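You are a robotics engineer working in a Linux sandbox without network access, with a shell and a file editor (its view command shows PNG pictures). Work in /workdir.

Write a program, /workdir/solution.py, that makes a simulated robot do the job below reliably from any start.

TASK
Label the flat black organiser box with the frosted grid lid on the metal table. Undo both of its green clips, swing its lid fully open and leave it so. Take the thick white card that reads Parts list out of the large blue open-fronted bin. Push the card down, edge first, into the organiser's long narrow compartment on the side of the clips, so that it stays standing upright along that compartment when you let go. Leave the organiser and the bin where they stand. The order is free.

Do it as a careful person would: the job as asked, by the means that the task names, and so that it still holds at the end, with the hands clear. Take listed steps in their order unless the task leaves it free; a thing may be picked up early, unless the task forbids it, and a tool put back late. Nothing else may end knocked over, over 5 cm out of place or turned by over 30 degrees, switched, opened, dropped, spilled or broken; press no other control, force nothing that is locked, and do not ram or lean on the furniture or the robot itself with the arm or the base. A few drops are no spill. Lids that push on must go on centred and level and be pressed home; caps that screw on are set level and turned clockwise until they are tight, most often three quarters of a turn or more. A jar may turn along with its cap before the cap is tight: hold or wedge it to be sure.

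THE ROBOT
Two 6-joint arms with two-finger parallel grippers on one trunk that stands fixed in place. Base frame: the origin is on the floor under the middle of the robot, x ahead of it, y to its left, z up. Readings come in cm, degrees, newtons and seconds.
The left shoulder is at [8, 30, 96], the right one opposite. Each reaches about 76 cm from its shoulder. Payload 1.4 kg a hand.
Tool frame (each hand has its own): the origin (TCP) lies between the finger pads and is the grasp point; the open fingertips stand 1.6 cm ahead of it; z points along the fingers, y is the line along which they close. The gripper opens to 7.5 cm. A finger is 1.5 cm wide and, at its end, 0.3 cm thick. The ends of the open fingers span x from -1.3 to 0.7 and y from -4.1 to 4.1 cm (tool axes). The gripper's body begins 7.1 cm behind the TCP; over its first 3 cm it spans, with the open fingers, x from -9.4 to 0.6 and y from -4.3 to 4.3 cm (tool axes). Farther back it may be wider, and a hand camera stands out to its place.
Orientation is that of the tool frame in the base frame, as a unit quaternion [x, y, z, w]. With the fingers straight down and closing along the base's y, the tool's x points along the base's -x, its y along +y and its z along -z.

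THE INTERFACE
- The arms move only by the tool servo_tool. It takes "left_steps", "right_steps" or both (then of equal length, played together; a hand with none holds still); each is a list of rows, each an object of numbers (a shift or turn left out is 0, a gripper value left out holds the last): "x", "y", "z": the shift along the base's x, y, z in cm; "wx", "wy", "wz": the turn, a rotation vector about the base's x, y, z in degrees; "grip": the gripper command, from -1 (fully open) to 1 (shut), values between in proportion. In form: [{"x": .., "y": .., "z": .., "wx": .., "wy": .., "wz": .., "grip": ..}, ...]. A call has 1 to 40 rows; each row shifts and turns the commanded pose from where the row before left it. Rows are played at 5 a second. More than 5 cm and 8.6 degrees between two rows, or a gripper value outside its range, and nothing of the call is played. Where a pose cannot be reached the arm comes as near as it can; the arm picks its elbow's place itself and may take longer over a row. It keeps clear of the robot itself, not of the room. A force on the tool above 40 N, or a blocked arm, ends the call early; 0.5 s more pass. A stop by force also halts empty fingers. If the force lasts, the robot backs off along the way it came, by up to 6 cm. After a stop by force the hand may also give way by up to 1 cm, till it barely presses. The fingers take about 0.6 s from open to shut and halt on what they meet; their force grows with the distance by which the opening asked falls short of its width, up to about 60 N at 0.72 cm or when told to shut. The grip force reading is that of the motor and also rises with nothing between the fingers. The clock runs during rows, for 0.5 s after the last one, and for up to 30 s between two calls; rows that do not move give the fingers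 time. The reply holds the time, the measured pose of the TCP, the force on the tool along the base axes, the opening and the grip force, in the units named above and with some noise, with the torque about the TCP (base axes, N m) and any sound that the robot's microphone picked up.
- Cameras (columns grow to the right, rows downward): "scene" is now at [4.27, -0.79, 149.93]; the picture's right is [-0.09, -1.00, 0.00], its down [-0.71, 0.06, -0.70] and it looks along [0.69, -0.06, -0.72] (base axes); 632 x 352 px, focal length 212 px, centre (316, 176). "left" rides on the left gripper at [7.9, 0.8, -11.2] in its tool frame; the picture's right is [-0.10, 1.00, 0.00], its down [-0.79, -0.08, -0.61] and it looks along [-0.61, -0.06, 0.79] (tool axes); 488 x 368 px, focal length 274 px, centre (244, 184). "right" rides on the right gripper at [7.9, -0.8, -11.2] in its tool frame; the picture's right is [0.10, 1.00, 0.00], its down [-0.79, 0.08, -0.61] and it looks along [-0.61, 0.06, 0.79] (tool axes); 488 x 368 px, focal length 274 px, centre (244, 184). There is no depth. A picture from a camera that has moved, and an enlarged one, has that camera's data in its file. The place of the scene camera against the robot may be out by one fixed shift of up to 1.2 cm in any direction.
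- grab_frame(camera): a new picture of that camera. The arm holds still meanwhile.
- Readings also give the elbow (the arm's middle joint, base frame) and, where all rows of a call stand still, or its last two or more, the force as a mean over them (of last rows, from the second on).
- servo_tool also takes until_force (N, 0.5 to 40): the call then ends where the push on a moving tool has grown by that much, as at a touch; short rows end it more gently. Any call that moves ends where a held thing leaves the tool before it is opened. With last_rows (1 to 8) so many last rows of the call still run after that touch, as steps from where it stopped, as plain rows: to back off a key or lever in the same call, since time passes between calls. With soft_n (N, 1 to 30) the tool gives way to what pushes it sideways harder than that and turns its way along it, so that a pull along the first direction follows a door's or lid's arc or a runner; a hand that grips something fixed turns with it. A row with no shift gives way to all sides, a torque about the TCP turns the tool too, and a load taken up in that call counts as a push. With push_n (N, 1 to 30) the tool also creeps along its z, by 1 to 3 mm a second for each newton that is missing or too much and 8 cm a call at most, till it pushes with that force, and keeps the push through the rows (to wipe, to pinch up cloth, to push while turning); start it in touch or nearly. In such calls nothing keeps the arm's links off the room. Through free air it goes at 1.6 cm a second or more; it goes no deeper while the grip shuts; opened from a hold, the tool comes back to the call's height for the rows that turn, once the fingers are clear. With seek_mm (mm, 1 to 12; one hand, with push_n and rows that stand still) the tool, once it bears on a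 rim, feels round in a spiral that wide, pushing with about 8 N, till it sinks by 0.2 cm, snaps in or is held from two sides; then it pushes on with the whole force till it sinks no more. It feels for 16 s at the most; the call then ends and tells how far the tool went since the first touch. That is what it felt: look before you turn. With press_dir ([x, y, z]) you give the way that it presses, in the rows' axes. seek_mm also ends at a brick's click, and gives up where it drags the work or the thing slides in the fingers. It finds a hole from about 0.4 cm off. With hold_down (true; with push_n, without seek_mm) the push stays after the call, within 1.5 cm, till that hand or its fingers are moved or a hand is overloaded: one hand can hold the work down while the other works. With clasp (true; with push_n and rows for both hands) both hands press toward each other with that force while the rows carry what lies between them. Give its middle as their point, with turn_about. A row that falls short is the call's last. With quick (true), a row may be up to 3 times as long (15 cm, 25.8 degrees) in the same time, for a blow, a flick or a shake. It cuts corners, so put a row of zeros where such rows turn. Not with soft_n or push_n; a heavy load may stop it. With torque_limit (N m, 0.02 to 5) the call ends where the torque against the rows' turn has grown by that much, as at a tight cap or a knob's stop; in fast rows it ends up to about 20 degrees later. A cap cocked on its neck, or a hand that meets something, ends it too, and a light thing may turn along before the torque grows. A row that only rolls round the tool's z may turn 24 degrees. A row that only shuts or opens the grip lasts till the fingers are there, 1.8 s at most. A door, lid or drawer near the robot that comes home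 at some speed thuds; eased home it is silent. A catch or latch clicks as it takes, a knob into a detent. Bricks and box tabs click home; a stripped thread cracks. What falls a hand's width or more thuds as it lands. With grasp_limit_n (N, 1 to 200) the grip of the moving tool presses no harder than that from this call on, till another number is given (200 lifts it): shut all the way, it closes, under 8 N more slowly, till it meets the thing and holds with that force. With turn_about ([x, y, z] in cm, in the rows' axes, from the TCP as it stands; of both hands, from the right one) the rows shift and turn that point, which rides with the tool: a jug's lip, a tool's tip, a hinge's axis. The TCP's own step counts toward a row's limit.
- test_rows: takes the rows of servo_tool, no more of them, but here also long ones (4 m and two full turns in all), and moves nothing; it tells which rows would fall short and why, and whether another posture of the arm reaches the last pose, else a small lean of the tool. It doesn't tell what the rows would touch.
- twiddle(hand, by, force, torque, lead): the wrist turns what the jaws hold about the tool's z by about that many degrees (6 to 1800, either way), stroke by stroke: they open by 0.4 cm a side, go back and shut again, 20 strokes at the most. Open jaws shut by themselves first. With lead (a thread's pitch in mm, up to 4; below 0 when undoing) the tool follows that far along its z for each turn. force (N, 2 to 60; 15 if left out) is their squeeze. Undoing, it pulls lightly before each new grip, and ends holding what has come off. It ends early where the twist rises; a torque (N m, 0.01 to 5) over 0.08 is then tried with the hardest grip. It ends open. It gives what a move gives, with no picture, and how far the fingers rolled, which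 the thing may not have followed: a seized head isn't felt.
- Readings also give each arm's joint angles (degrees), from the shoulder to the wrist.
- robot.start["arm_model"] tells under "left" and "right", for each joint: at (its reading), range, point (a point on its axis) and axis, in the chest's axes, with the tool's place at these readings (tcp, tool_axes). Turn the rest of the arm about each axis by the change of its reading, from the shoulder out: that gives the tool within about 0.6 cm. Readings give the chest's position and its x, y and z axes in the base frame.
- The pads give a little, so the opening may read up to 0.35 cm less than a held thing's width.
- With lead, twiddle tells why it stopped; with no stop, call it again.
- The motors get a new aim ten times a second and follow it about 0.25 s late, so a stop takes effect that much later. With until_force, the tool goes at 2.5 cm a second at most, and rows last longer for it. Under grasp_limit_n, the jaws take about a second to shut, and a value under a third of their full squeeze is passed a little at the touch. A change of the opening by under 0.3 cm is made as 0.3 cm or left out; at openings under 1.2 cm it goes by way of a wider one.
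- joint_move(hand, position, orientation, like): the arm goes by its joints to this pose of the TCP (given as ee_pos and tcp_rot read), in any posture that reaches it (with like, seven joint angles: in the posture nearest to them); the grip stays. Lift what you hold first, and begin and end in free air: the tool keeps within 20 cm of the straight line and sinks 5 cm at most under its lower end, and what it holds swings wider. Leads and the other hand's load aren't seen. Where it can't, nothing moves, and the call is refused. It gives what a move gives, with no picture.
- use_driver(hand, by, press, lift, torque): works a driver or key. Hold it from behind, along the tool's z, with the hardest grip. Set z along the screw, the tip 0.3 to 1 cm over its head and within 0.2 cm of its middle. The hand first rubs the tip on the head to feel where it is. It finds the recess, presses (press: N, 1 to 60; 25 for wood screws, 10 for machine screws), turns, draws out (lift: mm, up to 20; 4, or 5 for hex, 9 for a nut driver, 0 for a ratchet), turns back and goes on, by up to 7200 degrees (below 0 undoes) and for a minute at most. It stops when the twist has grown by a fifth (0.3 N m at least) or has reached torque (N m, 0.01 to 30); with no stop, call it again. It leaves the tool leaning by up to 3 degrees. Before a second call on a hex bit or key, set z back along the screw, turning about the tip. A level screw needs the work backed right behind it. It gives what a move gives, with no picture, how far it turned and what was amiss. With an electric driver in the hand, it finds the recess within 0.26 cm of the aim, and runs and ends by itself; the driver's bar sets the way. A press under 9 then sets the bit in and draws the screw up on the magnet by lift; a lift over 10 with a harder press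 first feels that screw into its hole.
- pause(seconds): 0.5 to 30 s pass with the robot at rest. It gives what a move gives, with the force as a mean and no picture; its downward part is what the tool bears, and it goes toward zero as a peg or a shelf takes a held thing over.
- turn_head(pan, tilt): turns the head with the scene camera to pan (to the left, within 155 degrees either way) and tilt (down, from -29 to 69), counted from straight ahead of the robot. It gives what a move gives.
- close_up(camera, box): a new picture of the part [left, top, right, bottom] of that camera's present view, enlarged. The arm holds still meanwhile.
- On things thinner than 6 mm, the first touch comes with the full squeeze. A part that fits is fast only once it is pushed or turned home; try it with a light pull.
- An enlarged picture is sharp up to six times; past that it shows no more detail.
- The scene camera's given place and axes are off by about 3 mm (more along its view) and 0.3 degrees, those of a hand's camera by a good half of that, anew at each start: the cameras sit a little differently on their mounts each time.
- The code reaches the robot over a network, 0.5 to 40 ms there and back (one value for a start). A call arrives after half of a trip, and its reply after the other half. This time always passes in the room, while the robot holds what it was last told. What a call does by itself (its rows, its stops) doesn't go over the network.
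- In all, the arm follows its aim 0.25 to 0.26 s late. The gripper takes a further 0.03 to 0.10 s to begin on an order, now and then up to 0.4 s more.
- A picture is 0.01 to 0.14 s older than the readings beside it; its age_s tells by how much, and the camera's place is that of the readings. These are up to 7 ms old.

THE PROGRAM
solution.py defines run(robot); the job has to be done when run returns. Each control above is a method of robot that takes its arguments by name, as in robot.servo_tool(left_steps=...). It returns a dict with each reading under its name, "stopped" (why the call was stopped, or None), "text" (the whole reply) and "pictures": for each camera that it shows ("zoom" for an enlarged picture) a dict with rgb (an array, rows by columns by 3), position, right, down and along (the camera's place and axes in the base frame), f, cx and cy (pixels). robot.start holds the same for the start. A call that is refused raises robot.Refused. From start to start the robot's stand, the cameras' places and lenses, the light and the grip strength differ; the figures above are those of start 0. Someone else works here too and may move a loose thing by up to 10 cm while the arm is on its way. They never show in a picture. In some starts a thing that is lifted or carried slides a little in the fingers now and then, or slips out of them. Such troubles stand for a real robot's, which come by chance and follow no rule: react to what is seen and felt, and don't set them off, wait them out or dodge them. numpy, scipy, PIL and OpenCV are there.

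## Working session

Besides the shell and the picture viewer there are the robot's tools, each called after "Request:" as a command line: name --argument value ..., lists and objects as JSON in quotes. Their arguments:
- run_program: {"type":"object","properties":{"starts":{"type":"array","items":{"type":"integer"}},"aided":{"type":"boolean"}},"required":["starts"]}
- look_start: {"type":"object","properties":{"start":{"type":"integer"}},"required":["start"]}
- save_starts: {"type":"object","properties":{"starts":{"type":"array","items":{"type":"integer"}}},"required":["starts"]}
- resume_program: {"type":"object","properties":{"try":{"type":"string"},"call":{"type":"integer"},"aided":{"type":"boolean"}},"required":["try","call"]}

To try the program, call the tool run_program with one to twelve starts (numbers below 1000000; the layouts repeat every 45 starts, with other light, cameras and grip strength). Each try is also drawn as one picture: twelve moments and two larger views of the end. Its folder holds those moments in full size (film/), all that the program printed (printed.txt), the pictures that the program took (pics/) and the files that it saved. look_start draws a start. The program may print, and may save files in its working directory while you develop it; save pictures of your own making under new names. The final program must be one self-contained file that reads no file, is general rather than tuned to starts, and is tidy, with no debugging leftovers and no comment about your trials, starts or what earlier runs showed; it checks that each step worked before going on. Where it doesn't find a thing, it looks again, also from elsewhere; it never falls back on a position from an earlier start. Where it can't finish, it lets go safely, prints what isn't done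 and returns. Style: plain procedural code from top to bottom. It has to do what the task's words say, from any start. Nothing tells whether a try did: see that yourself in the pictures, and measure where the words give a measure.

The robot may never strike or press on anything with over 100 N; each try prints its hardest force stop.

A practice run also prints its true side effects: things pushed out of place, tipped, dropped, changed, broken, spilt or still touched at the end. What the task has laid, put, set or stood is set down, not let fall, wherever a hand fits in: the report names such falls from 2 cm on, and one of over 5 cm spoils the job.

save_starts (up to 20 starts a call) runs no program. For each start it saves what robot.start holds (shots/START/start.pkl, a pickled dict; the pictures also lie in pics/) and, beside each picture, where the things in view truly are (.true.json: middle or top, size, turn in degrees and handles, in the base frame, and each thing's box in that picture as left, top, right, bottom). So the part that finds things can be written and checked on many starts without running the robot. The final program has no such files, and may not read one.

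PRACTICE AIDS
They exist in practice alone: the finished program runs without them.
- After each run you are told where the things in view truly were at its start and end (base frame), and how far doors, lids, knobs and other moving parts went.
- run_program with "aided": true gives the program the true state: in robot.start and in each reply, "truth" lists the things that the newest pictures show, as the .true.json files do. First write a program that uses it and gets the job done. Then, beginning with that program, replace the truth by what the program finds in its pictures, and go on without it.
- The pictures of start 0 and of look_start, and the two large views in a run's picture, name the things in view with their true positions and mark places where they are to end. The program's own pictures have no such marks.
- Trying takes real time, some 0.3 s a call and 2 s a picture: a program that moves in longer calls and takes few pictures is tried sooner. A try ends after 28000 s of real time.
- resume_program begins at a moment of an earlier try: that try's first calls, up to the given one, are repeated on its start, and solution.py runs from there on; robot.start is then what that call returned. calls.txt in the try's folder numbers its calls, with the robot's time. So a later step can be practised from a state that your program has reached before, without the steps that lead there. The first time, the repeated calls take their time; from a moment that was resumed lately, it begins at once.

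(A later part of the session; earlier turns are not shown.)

View /workdir/runs/034_start6/film.png

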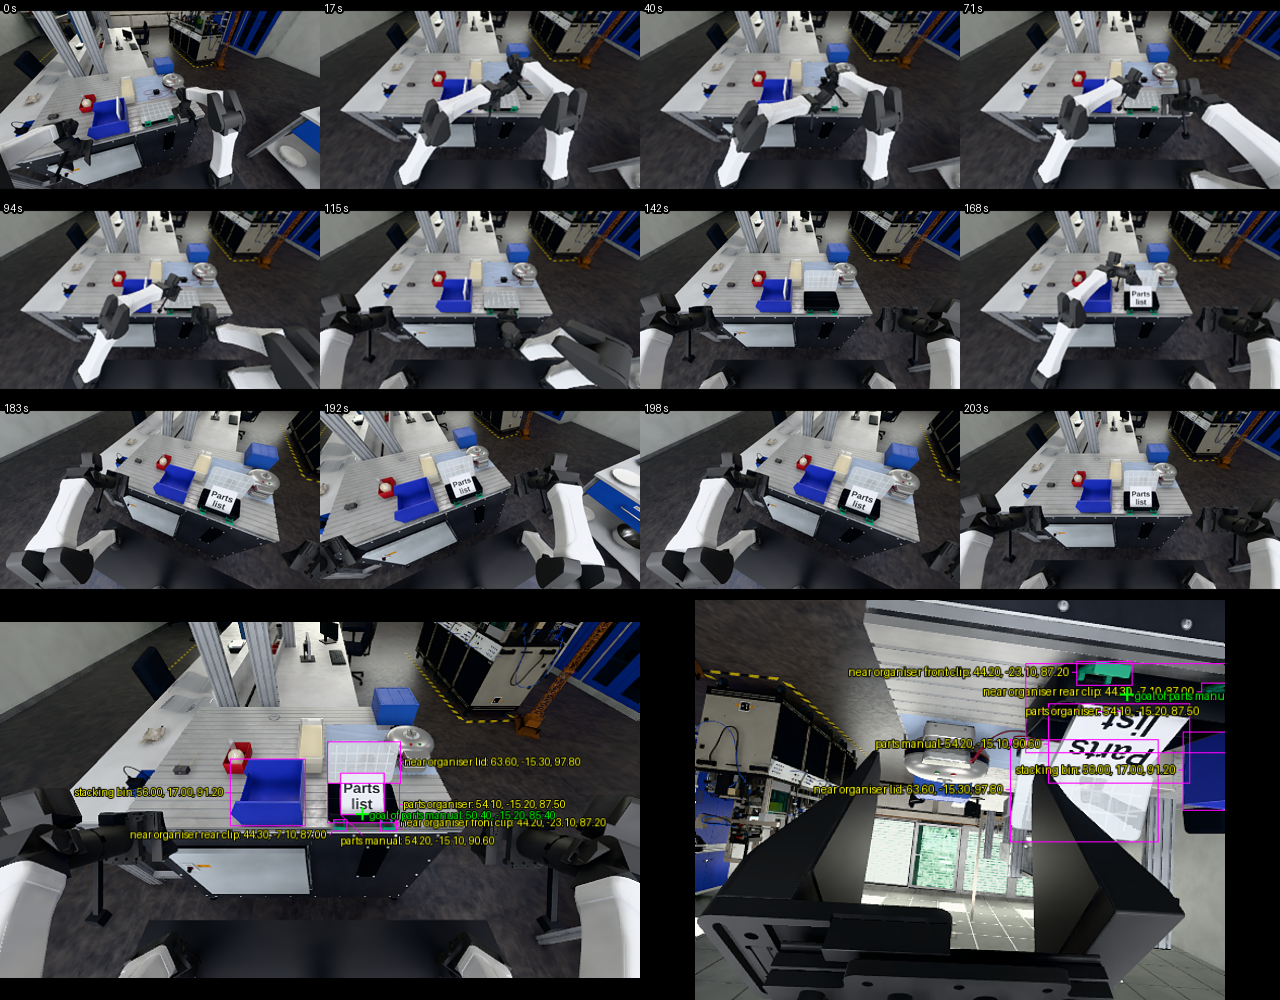

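```bash
cd /workdir; grep -H "Looking again\|Not done" runs/0{2[2-9],3[0-3],36,4[2-9]}_*/printed.txt | cut -c6-170; grep -H JUMP runs/0{2[2-9],3[0-3],35,36}_*/trace.txt | cut -c6-150 | head; cmp solution.py dev/sol.py && echo same
```

```text
022_start6/printed.txt:Looking again: the left hand was stopped: stopped in row 18 (left hand): the arm was blocked (hand on something outside); the commanded pose i
022_start6/printed.txt:Looking again: the left hand was stopped: stopped in row 18 (left hand): the arm was blocked (hand on something outside); the commanded pose i
022_start6/printed.txt:Looking again: the left hand was stopped: stopped in row 18 (left hand): the arm was blocked (hand on something outside); the commanded pose i
022_start6/printed.txt:Looking again: the left hand was stopped: stopped in row 18 (left hand): the arm was blocked (hand on something outside); the commanded pose i
022_start6/printed.txt:Looking again: the left hand was stopped: stopped in row 18 (left hand): the arm was blocked (hand on something outside); the commanded pose i
022_start6/printed.txt:Looking again: the left hand was stopped: stopped in row 18 (left hand): the arm was blocked (hand on something outside); the commanded pose i
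022_start6/printed.txt:Not done: undo the clips, open the lid, stand the card in the organiser (no tries are left).
022_start8/printed.txt:Looking again: the left hand was stopped: stopped in row 18 (left hand): the arm was blocked (hand on something outside); the commanded pose i
022_start8/printed.txt:Looking again: the left hand was stopped: stopped in row 18 (left hand): the arm was blocked (hand on something outside); the commanded pose i
022_start8/printed.txt:Looking again: the left hand was stopped: stopped in row 18 (left hand): the arm was blocked (hand on something outside); the commanded pose i
022_start8/printed.txt:Looking again: the left hand was stopped: stopped in row 18 (left hand): the arm was blocked (hand on something outside); the commanded pose i
022_start8/printed.txt:Looking again: the left hand was stopped: stopped in row 18 (left hand): the arm was blocked (hand on something outside); the commanded pose i
022_start8/printed.txt:Looking again: the left hand was stopped: stopped in row 18 (left hand): the arm was blocked (hand on something outside); the commanded pose i
022_start8/printed.txt:Not done: undo the clips, open the lid, stand the card in the organiser (no tries are left).
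027_start6/printed.txt:Looking again: the right hand was stopped: stopped in row 4 (right hand): the held thing left the tool; the commanded pose is now the measured
028_start8/printed.txt:Looking again: the right hand does not see its work where it was
028_start8/printed.txt:Looking again: the right hand does not see its work where it was
028_start8/printed.txt:Looking again: the right hand does not see its work where it was
028_start8/printed.txt:Looking again: the right hand does not see its work where it was
028_start8/printed.txt:Not done: open the lid, stand the card in the organiser (no tries are left).
029_start8/printed.txt:Looking again: the left hand was stopped: stopped in row 4 (left hand): the held thing left the tool; the commanded pose is now the measured o
030_start14/printed.txt:Looking again: forced
031_start47/printed.txt:Looking again: the left hand was stopped: stopped in row 6 (left hand): the held thing left the tool; the commanded pose is now the measured 
032_start51/printed.txt:Looking again: the left hand was stopped: stopped in row 13 (left hand): the arm was blocked (hand on something outside); the commanded pose 
032_start51/printed.txt:Looking again: the left hand was stopped: stopped in row 13 (left hand): the arm was blocked (hand on something outside); the commanded pose 
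032_start51/printed.txt:Looking again: the left hand was stopped: stopped in row 13 (left hand): the arm was blocked (hand on something outside); the commanded pose 
032_start51/printed.txt:Looking again: the left hand was stopped: stopped in row 13 (left hand): the arm was blocked (hand on something outside); the commanded pose 
032_start51/printed.txt:Looking again: the left hand was stopped: stopped in row 13 (left hand): the arm was blocked (hand on something outside); the commanded pose 
032_start51/printed.txt:Looking again: the left hand was stopped: stopped in row 13 (left hand): the arm was blocked (hand on something outside); the commanded pose 
032_start51/printed.txt:Not done: undo the clips, open the lid, stand the card in the organiser (no tries are left).
032_start52/printed.txt:Looking again: the left hand was stopped: stopped in row 6 (left hand): the held thing left the tool; the commanded pose is now the measured 
032_start57/printed.txt:Looking again: the left hand was stopped: stopped in row 1 (left hand): the held thing left the tool; the commanded pose is now the measured 
032_start57/printed.txt:Looking again: the left hand was stopped: stopped in row 2 (left hand): the held thing left the tool; the commanded pose is now the measured 
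032_start57/printed.txt:Looking again: the left hand was stopped: stopped in row 6 (left hand): the held thing left the tool; the commanded pose is now the measured 
032_start57/printed.txt:Looking again: no card was found standing in the bin
032_start57/printed.txt:Looking again: no card was found standing in the bin
032_start57/printed.txt:Not done: stand the card in the organiser (no tries are left).
036_start24/printed.txt:Looking again: the left hand was stopped: stopped in row 2 (left hand): the held thing left the tool; the commanded pose is now the measured 
036_start6/printed.txt:Looking again: the right hand was stopped: stopped in row 4 (right hand): the held thing left the tool; the commanded pose is now the measured
036_start6/printed.txt:Looking again: the right hand was stopped: stopped in row 4 (right hand): the held thing left the tool; the commanded pose is now the measured
043_start70/printed.txt:Looking again: the left hand was stopped: stopped in row 3 (left hand): the held thing left the tool; the commanded pose is now the measured 
029_start8/trace.txt:  160 JUMP parts manual [61.2, 13.6, 97.4] -> [59.1, 13.4, 93.6] -89.0 0 L [58.68, 13.46, 111.54] R [26.86, -37.89, 104.3]
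035_start14/trace.txt:  225 JUMP stacking bin [51.1, 22.0, 91.2] -> [51.4, 20.9, 91.2] -93.0 0 L [47.94, 11.91, 101.69] R [26.84, -38.18, 104.19]
035_start6/trace.txt:  214 JUMP stacking bin [56.1, 16.9, 91.2] -> [56.5, 15.9, 91.2] -93.0 0 L [53.04, 6.63, 102.67] R [27.04, -38.07, 104.0]
036_start24/trace.txt:  163 JUMP parts manual [51.2, 13.0, 95.3] -> [49.4, 13.2, 93.7] -90.0 1 L [49.37, 13.13, 105.4] R [26.66, -38.24, 104.11]
036_start6/trace.txt:  210 JUMP stacking bin [56.0, 17.0, 91.2] -> [56.1, 13.8, 91.2] -87.0 0 L [51.59, -12.61, 107.76] R [26.85, -38.06, 104.01]
same
```

Request:
run_program --starts '[81,82,83,84,85,86,87,88,89,90,91,92]'

```text
start 81: the program ran to its end; ended at 194 s after 172 calls; force stops 0; side effects: none; picture: runs/044_start81/film.png
truly, at the start (base frame, cm): near organiser front clip middle [45.7, -18.0, 89.3], turned to 0.0 degrees (shut 0.0, open 75.0); near organiser rear clip middle [45.7, -2.0, 89.3], turned to 0.0 degrees (shut 0.0, open 75.0); near organiser lid middle [53.6, -10.0, 90.4], turned to -0.0 degrees (shut 0.0, open 105.0); parts manual middle [56.0, 13.9, 93.6], turned -90.0 degrees; near organiser compartment top [50.3, -10.0, 85.4], turned 0.0 degrees; parts organiser middle [54.0, -10.0, 87.5], turned 0.0 degrees; stacking bin middle [56.0, 22.0, 91.2], turned -90.0 degrees; front pull cord middle [73.7, -17.5, 86.1]; lid pull block middle [78.5, -16.2, 86.8], turned -90.0 degrees; rear pull cord middle [80.5, -16.0, 86.2]; cabinet latch middle [42.6, 59.7, 59.5], turned to -0.0 degrees (shut 0.0, open 90.0); control cabinet door middle [43.0, 37.1, 47.0], turned to 0.0 degrees (shut 0.0, open 115.0)
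truly, at the end (base frame, cm): near organiser front clip middle [44.6, -18.0, 87.0], turned to 75.0 degrees (shut 0.0, open 75.0); near organiser rear clip middle [44.4, -2.0, 87.0], turned to 75.0 degrees (shut 0.0, open 75.0); near organiser lid middle [63.9, -9.7, 97.8], turned to 105.0 degrees (shut 0.0, open 105.0); parts manual middle [50.8, -10.5, 93.6], turned -179.0 degrees; near organiser compartment top [50.6, -9.9, 85.4], turned 1.0 degrees; stacking bin middle [56.0, 22.0, 91.2], turned -90.0 degrees; parts organiser middle [54.3, -9.8, 87.5], turned 1.0 degrees
truly, parts that move: near organiser front clip turns from 0 (shut) to 75 (open) degrees: 0 at the start, 0 to 75 on the way, 75 at the end; near organiser rear clip turns from 0 (shut) to 75 (open) degrees: 0 at the start, 0 to 75 on the way, 75 at the end; near organiser lid turns from 0 (shut) to 105 (open) degrees: -0 at the start, -0 to 105 on the way, 105 at the end; cabinet latch turns from 0 (shut) to 90 (open) degrees: -0 at the start, -0 to -0 on the way, -0 at the end; control cabinet door turns from 0 (shut) to 115 (open) degrees: 0 at the start, 0 to 0 on the way, 0 at the end; waffle iron lid turns from 0 (shut) to 100 (open) degrees: -0 at the start, -0 to -0 on the way, -0 at the end; browning dial turns from 0 (shut) to 240 (open) degrees: 0 at the start, 0 to 0 on the way, 0 at the end
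The clips are undone, the lid is open and the card stands in the organiser.

start 82: the program ran to its end; ended at 199 s after 171 calls; force stops 0; side effects: none; picture: runs/044_start82/film.png
truly, at the start (base frame, cm): near organiser front clip middle [50.7, -18.0, 89.3], turned to 0.0 degrees (shut 0.0, open 75.0); near organiser rear clip middle [50.7, -2.0, 89.3], turned to 0.0 degrees (shut 0.0, open 75.0); near organiser lid middle [58.6, -10.0, 90.4], turned to -0.0 degrees (shut 0.0, open 105.0); parts manual middle [61.0, 13.9, 93.6], turned -90.0 degrees; near organiser compartment top [55.3, -10.0, 85.4], turned 0.0 degrees; stacking bin middle [61.0, 22.0, 91.2], turned -90.0 degrees; parts organiser middle [59.0, -10.0, 87.5], turned 0.0 degrees; front pull cord middle [78.7, -17.5, 86.1]; cabinet latch middle [47.6, 59.7, 59.5], turned to -0.0 degrees (shut 0.0, open 90.0); round flask middle [81.8, 39.5, 91.8], turned -90.0 degrees; control cabinet door middle [48.0, 37.1, 47.0], turned to 0.0 degrees (shut 0.0, open 115.0)
truly, at the end (base frame, cm): near organiser front clip middle [50.1, -18.1, 87.0], turned to 75.0 degrees (shut 0.0, open 75.0); near organiser rear clip middle [49.7, -2.1, 87.0], turned to 75.0 degrees (shut 0.0, open 75.0); near organiser lid middle [69.2, -9.6, 97.8], turned to 105.0 degrees (shut 0.0, open 105.0); parts manual middle [55.9, -10.5, 93.6], turned -179.0 degrees; near organiser compartment top [56.0, -9.9, 85.4], turned 2.0 degrees; stacking bin middle [61.0, 22.0, 91.2], turned -90.0 degrees
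truly, parts that move: near organiser front clip turns from 0 (shut) to 75 (open) degrees: 0 at the start, 0 to 75 on the way, 75 at the end; near organiser rear clip turns from 0 (shut) to 75 (open) degrees: 0 at the start, 0 to 75 on the way, 75 at the end; near organiser lid turns from 0 (shut) to 105 (open) degrees: -0 at the start, -0 to 105 on the way, 105 at the end; cabinet latch turns from 0 (shut) to 90 (open) degrees: -0 at the start, -0 to -0 on the way, -0 at the end; control cabinet door turns from 0 (shut) to 115 (open) degrees: 0 at the start, 0 to 0 on the way, 0 at the end; waffle iron lid turns from 0 (shut) to 100 (open) degrees: -0 at the start, -0 to -0 on the way, -0 at the end; browning dial turns from 0 (shut) to 240 (open) degrees: 0 at the start, 0 to 0 on the way, 0 at the end
The clips are undone, the lid is open and the card stands in the organiser.

start 83: the program ran to its end; ended at 181 s after 158 calls; force stops 0; side effects: none; picture: runs/044_start83/film.png
truly, at the start (base frame, cm): near organiser front clip middle [40.7, -18.0, 89.3], turned to 0.0 degrees (shut 0.0, open 75.0); near organiser rear clip middle [40.7, -2.0, 89.3], turned to 0.0 degrees (shut 0.0, open 75.0); near organiser lid middle [48.6, -10.0, 90.4], turned to -0.0 degrees (shut 0.0, open 105.0); parts manual middle [51.0, 13.9, 93.6], turned -90.0 degrees; parts organiser middle [49.0, -10.0, 87.5], turned 0.0 degrees; stacking bin middle [51.0, 22.0, 91.2], turned -90.0 degrees; front pull cord middle [68.7, -17.5, 86.1]; lid pull block middle [73.5, -16.2, 86.8], turned -90.0 degrees; rear pull cord middle [75.5, -16.0, 86.2]; waffle iron lid middle [79.5, -34.6, 92.5], turned to -0.0 degrees (shut 0.0, open 100.0); waffle iron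 middle [79.9, -34.6, 87.7], turned -90.0 degrees; browning dial middle [80.5, -34.6, 95.4], turned to 0.0 degrees (shut 0.0, open 240.0); cabinet latch middle [37.6, 59.7, 59.5], turned to -0.0 degrees (shut 0.0, open 90.0); round flask middle [71.8, 39.5, 91.8], turned -90.0 degrees; control cabinet door middle [38.0, 37.1, 47.0], turned to 0.0 degrees (shut 0.0, open 115.0); paper towel middle [82.8, -34.0, 85.0], its own corners [[65.8, -23.0, 85.0], [65.8, -45.0, 85.0], [99.8, -45.0, 85.0], [99.8, -23.0, 85.0]], 100% lying open
truly, at the end (base frame, cm): near organiser front clip middle [39.5, -18.0, 87.0], turned to 75.0 degrees (shut 0.0, open 75.0); near organiser rear clip middle [39.5, -2.0, 87.0], turned to 75.0 degrees (shut 0.0, open 75.0); near organiser lid middle [58.9, -10.0, 97.8], turned to 105.0 degrees (shut 0.0, open 105.0); parts manual middle [46.5, -10.7, 93.6], turned 180.0 degrees; near organiser compartment top [45.6, -10.0, 85.4], turned 0.0 degrees; stacking bin middle [51.0, 22.0, 91.2], turned -90.0 degrees; parts organiser middle [49.3, -10.0, 87.5], turned 0.0 degrees
truly, parts that move: near organiser front clip turns from 0 (shut) to 75 (open) degrees: 0 at the start, 0 to 75 on the way, 75 at the end; near organiser rear clip turns from 0 (shut) to 75 (open) degrees: 0 at the start, 0 to 75 on the way, 75 at the end; near organiser lid turns from 0 (shut) to 105 (open) degrees: -0 at the start, -0 to 105 on the way, 105 at the end; waffle iron lid turns from 0 (shut) to 100 (open) degrees: -0 at the start, -0 to -0 on the way, -0 at the end; browning dial turns from 0 (shut) to 240 (open) degrees: 0 at the start, 0 to 0 on the way, 0 at the end; cabinet latch turns from 0 (shut) to 90 (open) degrees: -0 at the start, -0 to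 -0 on the way, -0 at the end; control cabinet door turns from 0 (shut) to 115 (open) degrees: 0 at the start, 0 to 0 on the way, 0 at the end
Looking again: the left hand was stopped: stopped in row 2 (left hand): the held thing left the tool; the commanded pose is now the measured one
The clips are undone, the lid is open and the card stands in the organiser.

start 84: the program ran to its end; ended at 208 s after 175 calls; force stops 0; side effects: none; picture: runs/044_start84/film.png
truly, at the start (base frame, cm): near organiser front clip middle [50.7, -18.0, 89.3], turned to 0.0 degrees (shut 0.0, open 75.0); near organiser rear clip middle [50.7, -2.0, 89.3], turned to 0.0 degrees (shut 0.0, open 75.0); near organiser lid middle [58.6, -10.0, 90.4], turned to -0.0 degrees (shut 0.0, open 105.0); parts manual middle [61.0, 13.9, 93.6], turned -90.0 degrees; stacking bin middle [61.0, 22.0, 91.2], turned -90.0 degrees; parts organiser middle [59.0, -10.0, 87.5], turned 0.0 degrees; front pull cord middle [78.7, -17.5, 86.1]; cabinet latch middle [47.6, 59.7, 59.5], turned to -0.0 degrees (shut 0.0, open 90.0); control cabinet door middle [48.0, 37.1, 47.0], turned to 0.0 degrees (shut 0.0, open 115.0); round flask middle [81.8, 39.5, 91.8], turned -90.0 degrees
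truly, at the end (base frame, cm): near organiser front clip middle [50.2, -18.1, 87.0], turned to 75.0 degrees (shut 0.0, open 75.0); near organiser rear clip middle [49.7, -2.1, 87.0], turned to 75.0 degrees (shut 0.0, open 75.0); near organiser lid middle [69.3, -9.4, 97.8], turned to 105.0 degrees (shut 0.0, open 105.0); parts manual middle [56.0, -10.3, 93.6], turned -178.0 degrees; near organiser compartment top [56.1, -9.9, 85.4], turned 2.0 degrees; stacking bin middle [61.0, 22.0, 91.2], turned -90.0 degrees
truly, parts that move: near organiser front clip turns from 0 (shut) to 75 (open) degrees: 0 at the start, 0 to 75 on the way, 75 at the end; near organiser rear clip turns from 0 (shut) to 75 (open) degrees: 0 at the start, 0 to 75 on the way, 75 at the end; near organiser lid turns from 0 (shut) to 105 (open) degrees: -0 at the start, -0 to 105 on the way, 105 at the end; cabinet latch turns from 0 (shut) to 90 (open) degrees: -0 at the start, -0 to -0 on the way, -0 at the end; control cabinet door turns from 0 (shut) to 115 (open) degrees: 0 at the start, 0 to 0 on the way, 0 at the end; waffle iron lid turns from 0 (shut) to 100 (open) degrees: -0 at the start, -0 to -0 on the way, -0 at the end; browning dial turns from 0 (shut) to 240 (open) degrees: 0 at the start, 0 to 0 on the way, 0 at the end
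The clips are undone, the lid is open and the card stands in the organiser.

start 85: the program ran to its end; ended at 226 s after 195 calls; force stops 0; side effects: none; picture: runs/044_start85/film.png
truly, at the start (base frame, cm): near organiser front clip middle [40.7, -18.0, 89.3], turned to 0.0 degrees (shut 0.0, open 75.0); near organiser rear clip middle [40.7, -2.0, 89.3], turned to 0.0 degrees (shut 0.0, open 75.0); near organiser lid middle [48.6, -10.0, 90.4], turned to -0.0 degrees (shut 0.0, open 105.0); parts manual middle [51.0, 13.9, 93.6], turned -90.0 degrees; parts organiser middle [49.0, -10.0, 87.5], turned 0.0 degrees; stacking bin middle [51.0, 22.0, 91.2], turned -90.0 degrees; front pull cord middle [68.7, -17.5, 86.1]; lid pull block middle [73.5, -16.2, 86.8], turned -90.0 degrees; rear pull cord middle [75.5, -16.0, 86.2]; waffle iron lid middle [79.5, -34.6, 92.5], turned to -0.0 degrees (shut 0.0, open 100.0); waffle iron middle [79.9, -34.6, 87.7], turned -90.0 degrees; browning dial middle [80.5, -34.6, 95.4], turned to 0.0 degrees (shut 0.0, open 240.0); cabinet latch middle [37.6, 59.7, 59.5], turned to -0.0 degrees (shut 0.0, open 90.0); round flask middle [71.8, 39.5, 91.8], turned -90.0 degrees; control cabinet door middle [38.0, 37.1, 47.0], turned to 0.0 degrees (shut 0.0, open 115.0); paper towel middle [82.8, -34.0, 85.0], its own corners [[65.8, -23.0, 85.0], [65.8, -45.0, 85.0], [99.8, -45.0, 85.0], [99.8, -23.0, 85.0]], 100% lying open
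truly, at the end (base frame, cm): near organiser front clip middle [40.5, -18.1, 87.0], turned to 75.0 degrees (shut 0.0, open 75.0); near organiser rear clip middle [40.3, -2.1, 87.0], turned to 75.0 degrees (shut 0.0, open 75.0); near organiser lid middle [59.7, -9.8, 97.8], turned to 105.0 degrees (shut 0.0, open 105.0); parts manual middle [46.7, -10.6, 93.6], turned -179.0 degrees; near organiser compartment top [46.5, -10.0, 85.4], turned 1.0 degrees; stacking bin middle [51.0, 22.0, 91.2], turned -90.0 degrees; parts organiser middle [50.2, -9.9, 87.5], turned 1.0 degrees
truly, parts that move: near organiser front clip turns from 0 (shut) to 75 (open) degrees: 0 at the start, 0 to 75 on the way, 75 at the end; near organiser rear clip turns from 0 (shut) to 75 (open) degrees: 0 at the start, 0 to 75 on the way, 75 at the end; near organiser lid turns from 0 (shut) to 105 (open) degrees: -0 at the start, -0 to 105 on the way, 105 at the end; waffle iron lid turns from 0 (shut) to 100 (open) degrees: -0 at the start, -0 to -0 on the way, -0 at the end; browning dial turns from 0 (shut) to 240 (open) degrees: 0 at the start, 0 to 0 on the way, 0 at the end; cabinet latch turns from 0 (shut) to 90 (open) degrees: -0 at the start, -0 to -0 on the way, -0 at the end; control cabinet door turns from 0 (shut) to 115 (open) degrees: 0 at the start, 0 to 0 on the way, 0 at the end
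The clips are undone, the lid is open and the card stands in the organiser.

start 86: the program ran to its end; ended at 195 s after 170 calls; force stops 0; side effects: none; picture: runs/044_start86/film.png
truly, at the start (base frame, cm): near organiser front clip middle [50.7, -18.0, 89.3], turned to 0.0 degrees (shut 0.0, open 75.0); near organiser rear clip middle [50.7, -2.0, 89.3], turned to 0.0 degrees (shut 0.0, open 75.0); near organiser lid middle [58.6, -10.0, 90.4], turned to -0.0 degrees (shut 0.0, open 105.0); parts manual middle [61.0, 13.9, 93.6], turned -90.0 degrees; stacking bin middle [61.0, 22.0, 91.2], turned -90.0 degrees; parts organiser middle [59.0, -10.0, 87.5], turned 0.0 degrees; front pull cord middle [78.7, -17.5, 86.1]; cabinet latch middle [47.6, 59.7, 59.5], turned to -0.0 degrees (shut 0.0, open 90.0); control cabinet door middle [48.0, 37.1, 47.0], turned to 0.0 degrees (shut 0.0, open 115.0); round flask middle [81.8, 39.5, 91.8], turned -90.0 degrees
truly, at the end (base frame, cm): near organiser front clip middle [49.8, -18.0, 87.0], turned to 75.0 degrees (shut 0.0, open 75.0); near organiser rear clip middle [49.5, -2.0, 87.0], turned to 75.0 degrees (shut 0.0, open 75.0); near organiser lid middle [69.0, -9.7, 97.8], turned to 105.0 degrees (shut 0.0, open 105.0); parts manual middle [55.8, -10.1, 93.6], turned -179.0 degrees; near organiser compartment top [55.7, -9.9, 85.4], turned 1.0 degrees; stacking bin middle [61.0, 22.0, 91.2], turned -90.0 degrees
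truly, parts that move: near organiser front clip turns from 0 (shut) to 75 (open) degrees: 0 at the start, 0 to 75 on the way, 75 at the end; near organiser rear clip turns from 0 (shut) to 75 (open) degrees: 0 at the start, 0 to 75 on the way, 75 at the end; near organiser lid turns from 0 (shut) to 105 (open) degrees: -0 at the start, -0 to 105 on the way, 105 at the end; cabinet latch turns from 0 (shut) to 90 (open) degrees: -0 at the start, -0 to -0 on the way, -0 at the end; control cabinet door turns from 0 (shut) to 115 (open) degrees: 0 at the start, 0 to 0 on the way, 0 at the end; waffle iron lid turns from 0 (shut) to 100 (open) degrees: -0 at the start, -0 to -0 on the way, -0 at the end; browning dial turns from 0 (shut) to 240 (open) degrees: 0 at the start, 0 to 0 on the way, 0 at the end
The clips are undone, the lid is open and the card stands in the organiser.

start 87: the program ran to its end; ended at 192 s after 174 calls; force stops 0; side effects: none; picture: runs/044_start87/film.png
truly, at the start (base frame, cm): near organiser front clip middle [40.7, -18.0, 89.3], turned to 0.0 degrees (shut 0.0, open 75.0); near organiser rear clip middle [40.7, -2.0, 89.3], turned to 0.0 degrees (shut 0.0, open 75.0); near organiser lid middle [48.6, -10.0, 90.4], turned to -0.0 degrees (shut 0.0, open 105.0); parts manual middle [51.0, 13.9, 93.6], turned -90.0 degrees; parts organiser middle [49.0, -10.0, 87.5], turned 0.0 degrees; stacking bin middle [51.0, 22.0, 91.2], turned -90.0 degrees; front pull cord middle [68.7, -17.5, 86.1]; lid pull block middle [73.5, -16.2, 86.8], turned -90.0 degrees; rear pull cord middle [75.5, -16.0, 86.2]; waffle iron lid middle [79.5, -34.6, 92.5], turned to -0.0 degrees (shut 0.0, open 100.0); waffle iron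 middle [79.9, -34.6, 87.7], turned -90.0 degrees; browning dial middle [80.5, -34.6, 95.4], turned to 0.0 degrees (shut 0.0, open 240.0); cabinet latch middle [37.6, 59.7, 59.5], turned to -0.0 degrees (shut 0.0, open 90.0); round flask middle [71.8, 39.5, 91.8], turned -90.0 degrees; control cabinet door middle [38.0, 37.1, 47.0], turned to 0.0 degrees (shut 0.0, open 115.0); paper towel middle [82.8, -34.0, 85.0], its own corners [[65.8, -23.0, 85.0], [65.8, -45.0, 85.0], [99.8, -45.0, 85.0], [99.8, -23.0, 85.0]], 100% lying open
truly, at the end (base frame, cm): near organiser front clip middle [39.9, -18.3, 87.0], turned to 75.0 degrees (shut 0.0, open 75.0); near organiser rear clip middle [39.5, -2.3, 87.0], turned to 75.0 degrees (shut 0.0, open 75.0); near organiser lid middle [59.1, -9.7, 97.8], turned to 105.0 degrees (shut 0.0, open 105.0); parts manual middle [45.9, -10.6, 93.6], turned -179.0 degrees; near organiser compartment top [45.8, -10.1, 85.4], turned 2.0 degrees; stacking bin middle [51.0, 22.0, 91.2], turned -90.0 degrees; parts organiser middle [49.5, -10.0, 87.5], turned 2.0 degrees
truly, parts that move: near organiser front clip turns from 0 (shut) to 75 (open) degrees: 0 at the start, 0 to 75 on the way, 75 at the end; near organiser rear clip turns from 0 (shut) to 75 (open) degrees: 0 at the start, 0 to 75 on the way, 75 at the end; near organiser lid turns from 0 (shut) to 105 (open) degrees: -0 at the start, -0 to 105 on the way, 105 at the end; waffle iron lid turns from 0 (shut) to 100 (open) degrees: -0 at the start, -0 to -0 on the way, -0 at the end; browning dial turns from 0 (shut) to 240 (open) degrees: 0 at the start, 0 to 0 on the way, 0 at the end; cabinet latch turns from 0 (shut) to 90 (open) degrees: -0 at the start, -0 to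 -0 on the way, -0 at the end; control cabinet door turns from 0 (shut) to 115 (open) degrees: 0 at the start, 0 to 0 on the way, 0 at the end
The clips are undone, the lid is open and the card stands in the organiser.

start 88: the program ran to its end; ended at 192 s after 166 calls; force stops 1, the hardest at 40 N; side effects: none; picture: runs/044_start88/film.png
truly, at the start (base frame, cm): near organiser front clip middle [50.7, -18.0, 89.3], turned to 0.0 degrees (shut 0.0, open 75.0); near organiser rear clip middle [50.7, -2.0, 89.3], turned to 0.0 degrees (shut 0.0, open 75.0); near organiser lid middle [58.6, -10.0, 90.4], turned to -0.0 degrees (shut 0.0, open 105.0); parts manual middle [61.1, 13.9, 93.6], turned -91.0 degrees; near organiser compartment top [55.3, -10.0, 85.4], turned 0.0 degrees; stacking bin middle [61.2, 22.0, 91.2], turned -91.0 degrees; parts organiser middle [59.0, -10.0, 87.5], turned 0.0 degrees; front pull cord middle [78.7, -17.5, 86.1]; cabinet latch middle [47.6, 59.7, 59.5], turned to -0.0 degrees (shut 0.0, open 90.0); round flask middle [81.8, 39.5, 91.8], turned -90.0 degrees; control cabinet door middle [48.0, 37.1, 47.0], turned to 0.0 degrees (shut 0.0, open 115.0)
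truly, at the end (base frame, cm): near organiser front clip middle [50.0, -18.1, 87.0], turned to 75.0 degrees (shut 0.0, open 75.0); near organiser rear clip middle [49.6, -2.1, 87.0], turned to 75.0 degrees (shut 0.0, open 75.0); near organiser lid middle [69.2, -9.6, 97.8], turned to 105.0 degrees (shut 0.0, open 105.0); parts manual middle [55.9, -10.6, 93.6], turned -179.0 degrees; near organiser compartment top [56.0, -9.9, 85.4], turned 1.0 degrees; stacking bin middle [61.2, 21.9, 91.2], turned -90.0 degrees
truly, parts that move: near organiser front clip turns from 0 (shut) to 75 (open) degrees: 0 at the start, 0 to 75 on the way, 75 at the end; near organiser rear clip turns from 0 (shut) to 75 (open) degrees: 0 at the start, 0 to 75 on the way, 75 at the end; near organiser lid turns from 0 (shut) to 105 (open) degrees: -0 at the start, -0 to 105 on the way, 105 at the end; cabinet latch turns from 0 (shut) to 90 (open) degrees: -0 at the start, -0 to -0 on the way, -0 at the end; control cabinet door turns from 0 (shut) to 115 (open) degrees: 0 at the start, 0 to 0 on the way, 0 at the end; waffle iron lid turns from 0 (shut) to 100 (open) degrees: -0 at the start, -0 to -0 on the way, -0 at the end; browning dial turns from 0 (shut) to 240 (open) degrees: 0 at the start, 0 to 0 on the way, 0 at the end
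The clips are undone, the lid is open and the card stands in the organiser.

start 89: the program ran to its end; ended at 222 s after 213 calls; force stops 0; side effects: none; picture: runs/044_start89/film.png
truly, at the start (base frame, cm): near organiser front clip middle [40.7, -18.0, 89.3], turned to 0.0 degrees (shut 0.0, open 75.0); near organiser rear clip middle [40.7, -2.0, 89.3], turned to 0.0 degrees (shut 0.0, open 75.0); near organiser lid middle [48.6, -10.0, 90.4], turned to -0.0 degrees (shut 0.0, open 105.0); parts manual middle [51.0, 13.9, 93.6], turned -90.0 degrees; parts organiser middle [49.0, -10.0, 87.5], turned 0.0 degrees; stacking bin middle [51.0, 22.0, 91.2], turned -90.0 degrees; front pull cord middle [68.7, -17.5, 86.1]; lid pull block middle [73.5, -16.2, 86.8], turned -90.0 degrees; rear pull cord middle [75.5, -16.0, 86.2]; waffle iron lid middle [79.5, -34.6, 92.5], turned to -0.0 degrees (shut 0.0, open 100.0); waffle iron middle [79.9, -34.6, 87.7], turned -90.0 degrees; browning dial middle [80.5, -34.6, 95.4], turned to 0.0 degrees (shut 0.0, open 240.0); cabinet latch middle [37.6, 59.7, 59.5], turned to -0.0 degrees (shut 0.0, open 90.0); round flask middle [71.8, 39.5, 91.8], turned -90.0 degrees; control cabinet door middle [38.0, 37.1, 47.0], turned to 0.0 degrees (shut 0.0, open 115.0); paper towel middle [82.8, -34.0, 85.0], its own corners [[65.8, -23.0, 85.0], [65.8, -45.0, 85.0], [99.8, -45.0, 85.0], [99.8, -23.0, 85.0]], 100% lying open
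truly, at the end (base frame, cm): near organiser front clip middle [39.9, -18.2, 87.0], turned to 75.0 degrees (shut 0.0, open 75.0); near organiser rear clip middle [39.5, -2.2, 87.0], turned to 75.0 degrees (shut 0.0, open 75.0); near organiser lid middle [59.1, -9.7, 97.8], turned to 105.0 degrees (shut 0.0, open 105.0); parts manual middle [50.0, -10.9, 90.7], turned -179.0 degrees; near organiser compartment top [45.9, -10.0, 85.4], turned 1.0 degrees; stacking bin middle [51.0, 22.0, 91.2], turned -90.0 degrees; parts organiser middle [49.6, -9.9, 87.5], turned 1.0 degrees
truly, parts that move: near organiser front clip turns from 0 (shut) to 75 (open) degrees: 0 at the start, 0 to 75 on the way, 75 at the end; near organiser rear clip turns from 0 (shut) to 75 (open) degrees: 0 at the start, 0 to 75 on the way, 75 at the end; near organiser lid turns from 0 (shut) to 105 (open) degrees: -0 at the start, -0 to 105 on the way, 105 at the end; waffle iron lid turns from 0 (shut) to 100 (open) degrees: -0 at the start, -0 to -0 on the way, -0 at the end; browning dial turns from 0 (shut) to 240 (open) degrees: 0 at the start, 0 to 0 on the way, 0 at the end; cabinet latch turns from 0 (shut) to 90 (open) degrees: -0 at the start, -0 to -0 on the way, -0 at the end; control cabinet door turns from 0 (shut) to 115 (open) degrees: 0 at the start, 0 to 0 on the way, 0 at the end
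Looking again: the left hand was stopped: stopped in row 2 (left hand): the held thing left the tool; the commanded pose is now the measured one
Looking again: the left hand was stopped: stopped in row 3 (left hand): the held thing left the tool; the commanded pose is now the measured one
Looking again: no card was found standing in the bin
Looking again: no card was found standing in the bin
Not done: stand the card in the organiser (no tries are left).

start 90: the program ran to its end; ended at 191 s after 172 calls; force stops 0; side effects: none; picture: runs/044_start90/film.png
truly, at the start (base frame, cm): near organiser front clip middle [40.7, -13.0, 89.3], turned to 0.0 degrees (shut 0.0, open 75.0); near organiser rear clip middle [40.7, 3.0, 89.3], turned to 0.0 degrees (shut 0.0, open 75.0); near organiser lid middle [48.6, -5.0, 90.4], turned to -0.0 degrees (shut 0.0, open 105.0); parts manual middle [51.0, 18.9, 93.6], turned -90.0 degrees; stacking bin middle [51.0, 27.0, 91.2], turned -90.0 degrees; parts organiser middle [49.0, -5.0, 87.5], turned 0.0 degrees; front pull cord middle [68.7, -12.5, 86.1]; lid pull block middle [73.5, -11.2, 86.8], turned -90.0 degrees; waffle iron lid middle [79.5, -29.6, 92.5], turned to -0.0 degrees (shut 0.0, open 100.0); waffle iron middle [79.9, -29.6, 87.7], turned -90.0 degrees; rear pull cord middle [75.5, -11.0, 86.2]; browning dial middle [80.5, -29.6, 95.4], turned to 0.0 degrees (shut 0.0, open 240.0); paper towel middle [82.8, -29.0, 85.0], its own corners [[65.8, -18.0, 85.0], [65.8, -40.0, 85.0], [99.8, -40.0, 85.0], [99.8, -18.0, 85.0]], 100% lying open; round flask middle [71.8, 44.5, 91.8], turned -90.0 degrees; control cabinet door middle [38.0, 42.1, 47.0], turned to 0.0 degrees (shut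 0.0, open 115.0)
truly, at the end (base frame, cm): near organiser front clip middle [40.0, -13.3, 87.0], turned to 75.0 degrees (shut 0.0, open 75.0); near organiser rear clip middle [39.5, 2.7, 87.0], turned to 75.0 degrees (shut 0.0, open 75.0); near organiser lid middle [59.1, -4.7, 97.8], turned to 105.0 degrees (shut 0.0, open 105.0); parts manual middle [45.9, -5.9, 93.6], turned -179.0 degrees; near organiser compartment top [45.8, -5.1, 85.4], turned 2.0 degrees; stacking bin middle [51.0, 27.0, 91.2], turned -90.0 degrees; parts organiser middle [49.5, -5.0, 87.5], turned 2.0 degrees
truly, parts that move: near organiser front clip turns from 0 (shut) to 75 (open) degrees: 0 at the start, 0 to 75 on the way, 75 at the end; near organiser rear clip turns from 0 (shut) to 75 (open) degrees: 0 at the start, 0 to 75 on the way, 75 at the end; near organiser lid turns from 0 (shut) to 105 (open) degrees: -0 at the start, -0 to 105 on the way, 105 at the end; waffle iron lid turns from 0 (shut) to 100 (open) degrees: -0 at the start, -0 to -0 on the way, -0 at the end; browning dial turns from 0 (shut) to 240 (open) degrees: 0 at the start, 0 to 0 on the way, 0 at the end; control cabinet door turns from 0 (shut) to 115 (open) degrees: 0 at the start, 0 to 0 on the way, 0 at the end
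The clips are undone, the lid is open and the card stands in the organiser.

start 91: the program ran to its end; ended at 312 s after 251 calls; force stops 0; side effects: none; picture: runs/044_start91/film.png
truly, at the start (base frame, cm): near organiser front clip middle [45.7, -23.0, 89.3], turned to 0.0 degrees (shut 0.0, open 75.0); near organiser rear clip middle [45.7, -7.0, 89.3], turned to 0.0 degrees (shut 0.0, open 75.0); near organiser lid middle [53.6, -15.0, 90.4], turned to -0.0 degrees (shut 0.0, open 105.0); parts manual middle [56.0, 8.9, 93.6], turned -90.0 degrees; parts organiser middle [54.0, -15.0, 87.5], turned 0.0 degrees; stacking bin middle [56.0, 17.0, 91.2], turned -90.0 degrees; front pull cord middle [73.7, -22.5, 86.1]; lid pull block middle [78.5, -21.2, 86.8], turned -90.0 degrees; cabinet latch middle [42.6, 54.7, 59.5], turned to -0.0 degrees (shut 0.0, open 90.0); rear pull cord middle [80.5, -21.0, 86.2]; control cabinet door middle [43.0, 32.1, 47.0], turned to 0.0 degrees (shut 0.0, open 115.0)
truly, at the end (base frame, cm): near organiser front clip middle [46.3, -23.1, 87.0], turned to 75.0 degrees (shut 0.0, open 75.0); near organiser rear clip middle [45.3, -7.1, 87.0], turned to 75.0 degrees (shut 0.0, open 75.0); near organiser lid middle [65.1, -13.9, 97.8], turned to 105.0 degrees (shut 0.0, open 105.0); parts manual middle [51.9, -15.1, 93.6], turned -176.0 degrees; near organiser compartment top [51.9, -14.7, 85.4], turned 4.0 degrees; stacking bin middle [56.0, 17.0, 91.2], turned -90.0 degrees; parts organiser middle [55.6, -14.5, 87.5], turned 4.0 degrees
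truly, parts that move: near organiser front clip turns from 0 (shut) to 75 (open) degrees: 0 at the start, 0 to 75 on the way, 75 at the end; near organiser rear clip turns from 0 (shut) to 75 (open) degrees: 0 at the start, 0 to 75 on the way, 75 at the end; near organiser lid turns from 0 (shut) to 105 (open) degrees: -0 at the start, -0 to 105 on the way, 105 at the end; cabinet latch turns from 0 (shut) to 90 (open) degrees: -0 at the start, -0 to -0 on the way, -0 at the end; control cabinet door turns from 0 (shut) to 115 (open) degrees: 0 at the start, 0 to 0 on the way, 0 at the end; waffle iron lid turns from 0 (shut) to 100 (open) degrees: -0 at the start, -0 to -0 on the way, -0 at the end; browning dial turns from 0 (shut) to 240 (open) degrees: 0 at the start, 0 to 0 on the way, 0 at the end
Looking again: the left hand does not see its work where it was
Looking again: the left hand does not see its work where it was
Looking again: the left hand does not see its work where it was
Looking again: the fingers missed the clip
The clips are undone, the lid is open and the card stands in the organiser.

start 92: the program ran to its end; ended at 195 s after 170 calls; force stops 0; side effects: none; picture: runs/044_start92/film.png
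truly, at the start (base frame, cm): near organiser front clip middle [45.7, -18.0, 89.3], turned to 0.0 degrees (shut 0.0, open 75.0); near organiser rear clip middle [45.7, -2.0, 89.3], turned to 0.0 degrees (shut 0.0, open 75.0); near organiser lid middle [53.6, -10.0, 90.4], turned to -0.0 degrees (shut 0.0, open 105.0); parts manual middle [56.0, 13.9, 93.6], turned -90.0 degrees; near organiser compartment top [50.3, -10.0, 85.4], turned 0.0 degrees; parts organiser middle [54.0, -10.0, 87.5], turned 0.0 degrees; stacking bin middle [56.0, 22.0, 91.2], turned -90.0 degrees; front pull cord middle [73.7, -17.5, 86.1]; lid pull block middle [78.5, -16.2, 86.8], turned -90.0 degrees; rear pull cord middle [80.5, -16.0, 86.2]; cabinet latch middle [42.6, 59.7, 59.5], turned to -0.0 degrees (shut 0.0, open 90.0); control cabinet door middle [43.0, 37.1, 47.0], turned to 0.0 degrees (shut 0.0, open 115.0)
truly, at the end (base frame, cm): near organiser front clip middle [45.9, -18.6, 87.0], turned to 75.0 degrees (shut 0.0, open 75.0); near organiser rear clip middle [44.8, -2.6, 87.0], turned to 75.0 degrees (shut 0.0, open 75.0); near organiser lid middle [64.7, -9.3, 97.8], turned to 105.0 degrees (shut 0.0, open 105.0); parts manual middle [51.8, -10.7, 93.6], turned -176.0 degrees; near organiser compartment top [51.4, -10.2, 85.4], turned 4.0 degrees; stacking bin middle [56.0, 22.0, 91.2], turned -90.0 degrees; parts organiser middle [55.1, -10.0, 87.5], turned 4.0 degrees
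truly, parts that move: near organiser front clip turns from 0 (shut) to 75 (open) degrees: 0 at the start, 0 to 75 on the way, 75 at the end; near organiser rear clip turns from 0 (shut) to 75 (open) degrees: 0 at the start, 0 to 75 on the way, 75 at the end; near organiser lid turns from 0 (shut) to 105 (open) degrees: -0 at the start, -0 to 105 on the way, 105 at the end; cabinet latch turns from 0 (shut) to 90 (open) degrees: -0 at the start, -0 to -0 on the way, -0 at the end; control cabinet door turns from 0 (shut) to 115 (open) degrees: 0 at the start, 0 to 0 on the way, 0 at the end; waffle iron lid turns from 0 (shut) to 100 (open) degrees: -0 at the start, -0 to -0 on the way, -0 at the end; browning dial turns from 0 (shut) to 240 (open) degrees: 0 at the start, 0 to 0 on the way, 0 at the end
The clips are undone, the lid is open and the card stands in the organiser.
```

```bash
cd /workdir/runs; for s in 83 89; do echo == $s; awk '{printf "%s:%s:%s ",$1,$2,substr($4,1,5)} END{print ""}' 044_start$s/calls.txt | tr ' ' '\n' | tail -n +$([ $s = 83 ] && echo 128 || echo 128) | tr '\n' ' '; echo; done; echo == 88; head -8 044_start88/calls.txt; ls 044_start88/pics | head -30 | tr '\n' ' '; echo; echo == 85; ls 044_start85/pics/*.png | xargs -n1 basename | tr '\n' ' '; echo; echo == 91; ls 044_start91/pics/*.png | xargs -n1 basename | tr '\n' ' '
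```

```text
== 83
128:144.5:close 129:146.0:servo 130:148.3:servo 131:149.3:servo 132:150.0:servo 133:150.0:grab_ 134:151.8:servo 135:152.5:servo 136:152.5:grab_ 137:153.5:servo 138:155.3:servo 139:156.0:servo 140:157.1:servo 141:158.8:servo 142:159.7:servo 143:161.8:servo 144:163.8:servo 145:166.8:servo 146:167.5:servo 147:169.0:pause 148:169.0:grab_ 149:169.0:close 150:171.2:servo 151:172.1:servo 152:172.8:servo 153:173.9:servo 154:175.6:servo 155:177.3:servo 156:181.2:servo 157:181.2:grab_ 158:181.3:close  
== 89
128:147.1:grab_ 129:147.1:close 130:147.5:grab_ 131:147.5:close 132:149.1:servo 133:151.5:servo 134:152.4:servo 135:153.1:servo 136:153.1:grab_ 137:154.9:servo 138:155.6:servo 139:155.7:grab_ 140:156.7:servo 141:158.4:servo 142:159.2:servo 143:160.4:servo 144:162.1:servo 145:163.2:servo 146:164.1:servo 147:165.0:servo 148:166.1:servo 149:167.8:servo 150:169.6:servo 151:172.0:servo 152:172.0:grab_ 153:172.0:close 154:172.4:grab_ 155:172.4:close 156:173.5:servo 157:175.8:servo 158:176.7:servo 159:177.4:servo 160:177.4:grab_ 161:179.2:servo 162:179.9:servo 163:180.0:grab_ 164:181.0:servo 165:182.7:servo 166:183.4:servo 167:184.6:servo 168:186.3:servo 169:187.2:servo 170:189.3:servo 171:191.2:servo 172:193.9:servo 173:194.8:servo 174:196.4:pause 175:196.4:grab_ 176:196.4:close 177:198.2:servo 178:199.1:servo 179:200.0:servo 180:200.9:servo 181:202.6:servo 182:204.3:servo 183:208.2:servo 184:208.2:grab_ 185:208.2:close 186:208.6:grab_ 187:208.6:close 188:210.2:turn_ 189:210.2:grab_ 190:210.2:close 191:212.1:turn_ 192:212.1:grab_ 193:212.2:close 194:213.7:turn_ 195:213.7:grab_ 196:213.8:close 197:215.2:turn_ 198:215.3:grab_ 199:215.3:close 200:215.7:grab_ 201:215.7:close 202:217.3:turn_ 203:217.3:grab_ 204:217.3:close 205:219.2:turn_ 206:219.2:grab_ 207:219.3:close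 208:220.9:turn_ 209:220.9:grab_ 210:220.9:close 211:222.4:turn_ 212:222.4:grab_ 213:222.4:close  
== 88
1 2.1 s servo_tool
2 4.2 s servo_tool
3 5.5 s turn_head
4 5.5 s grab_frame
5 5.5 s close_up
6 7.0 s servo_tool
7 9.3 s servo_tool
8 10.8 s servo_tool
000_left.json 000_left.png 000_right.json 000_right.png 000_scene.json 000_scene.png 005_scene.json 005_scene.png 006_zoom.json 006_zoom.png 017_left.json 017_left.png 025_left.json 025_left.png 058_scene.json 058_scene.png 059_zoom.json 059_zoom.png 070_right.json 070_right.png 076_right.json 076_right.png 109_scene.json 109_scene.png 110_zoom.json 110_zoom.png 116_right.json 116_right.png 119_right.json 119_right.png 
== 85
000_left.png 000_right.png 000_scene.png 005_scene.png 006_zoom.png 017_left.png 026_left.png 067_scene.png 068_zoom.png 079_right.png 088_right.png 119_scene.png 120_zoom.png 126_right.png 129_right.png 151_scene.png 152_zoom.png 157_right.png 161_right.png 178_scene.png 179_zoom.png 180_scene.png 181_zoom.png 186_left.png 189_left.png 203_scene.png 204_zoom.png 209_scene.png 210_zoom.png 212_scene.png 213_zoom.png 218_scene.png 219_zoom.png 223_scene.png 224_zoom.png 
== 91
000_left.png 000_right.png 000_scene.png 005_scene.png 006_zoom.png 017_left.png 023_scene.png 024_zoom.png 035_left.png 041_scene.png 042_zoom.png 053_left.png 059_scene.png 060_zoom.png 071_left.png 082_left.png 100_scene.png 101_zoom.png 111_right.png 123_right.png 155_scene.png 156_zoom.png 166_left.png 177_left.png 208_scene.png 209_zoom.png 214_right.png 217_right.png 238_scene.png 239_zoom.png 240_scene.png 241_zoom.png 246_left.png 249_left.png 262_scene.png 263_zoom.png 268_scene.png 269_zoom.png 271_scene.png 272_zoom.png 277_scene.png 278_zoom.png 282_scene.png 283_zoom.png 
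```

View /workdir/runs/044_start88/film.png

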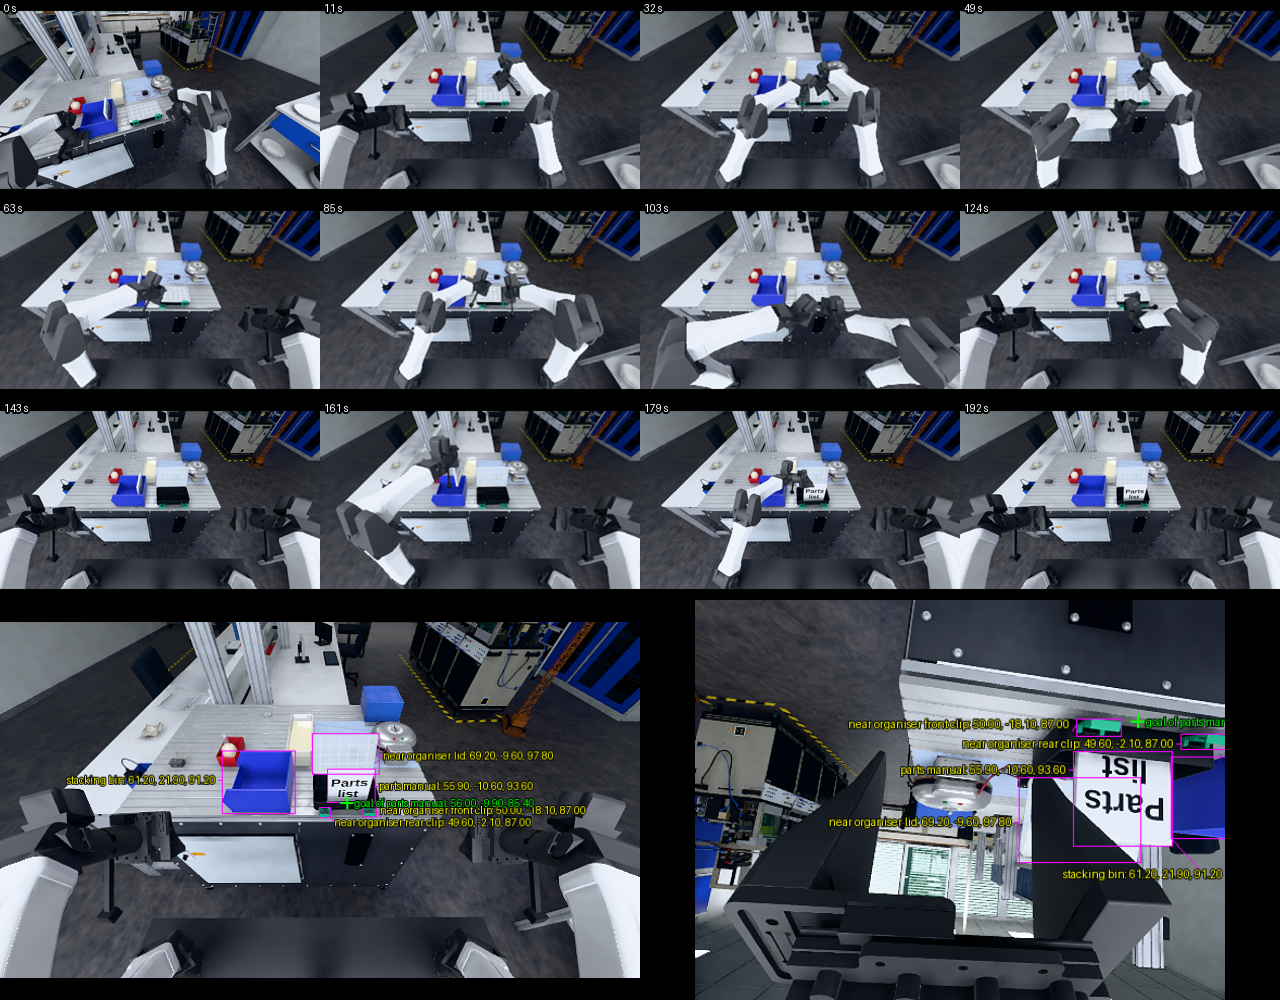

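```bash
cd /workdir; cp dev/sol.py dev/sol_044.py; cat dev/sol.py dev/dbg.py > solution.py
```

```text
(no output)
```

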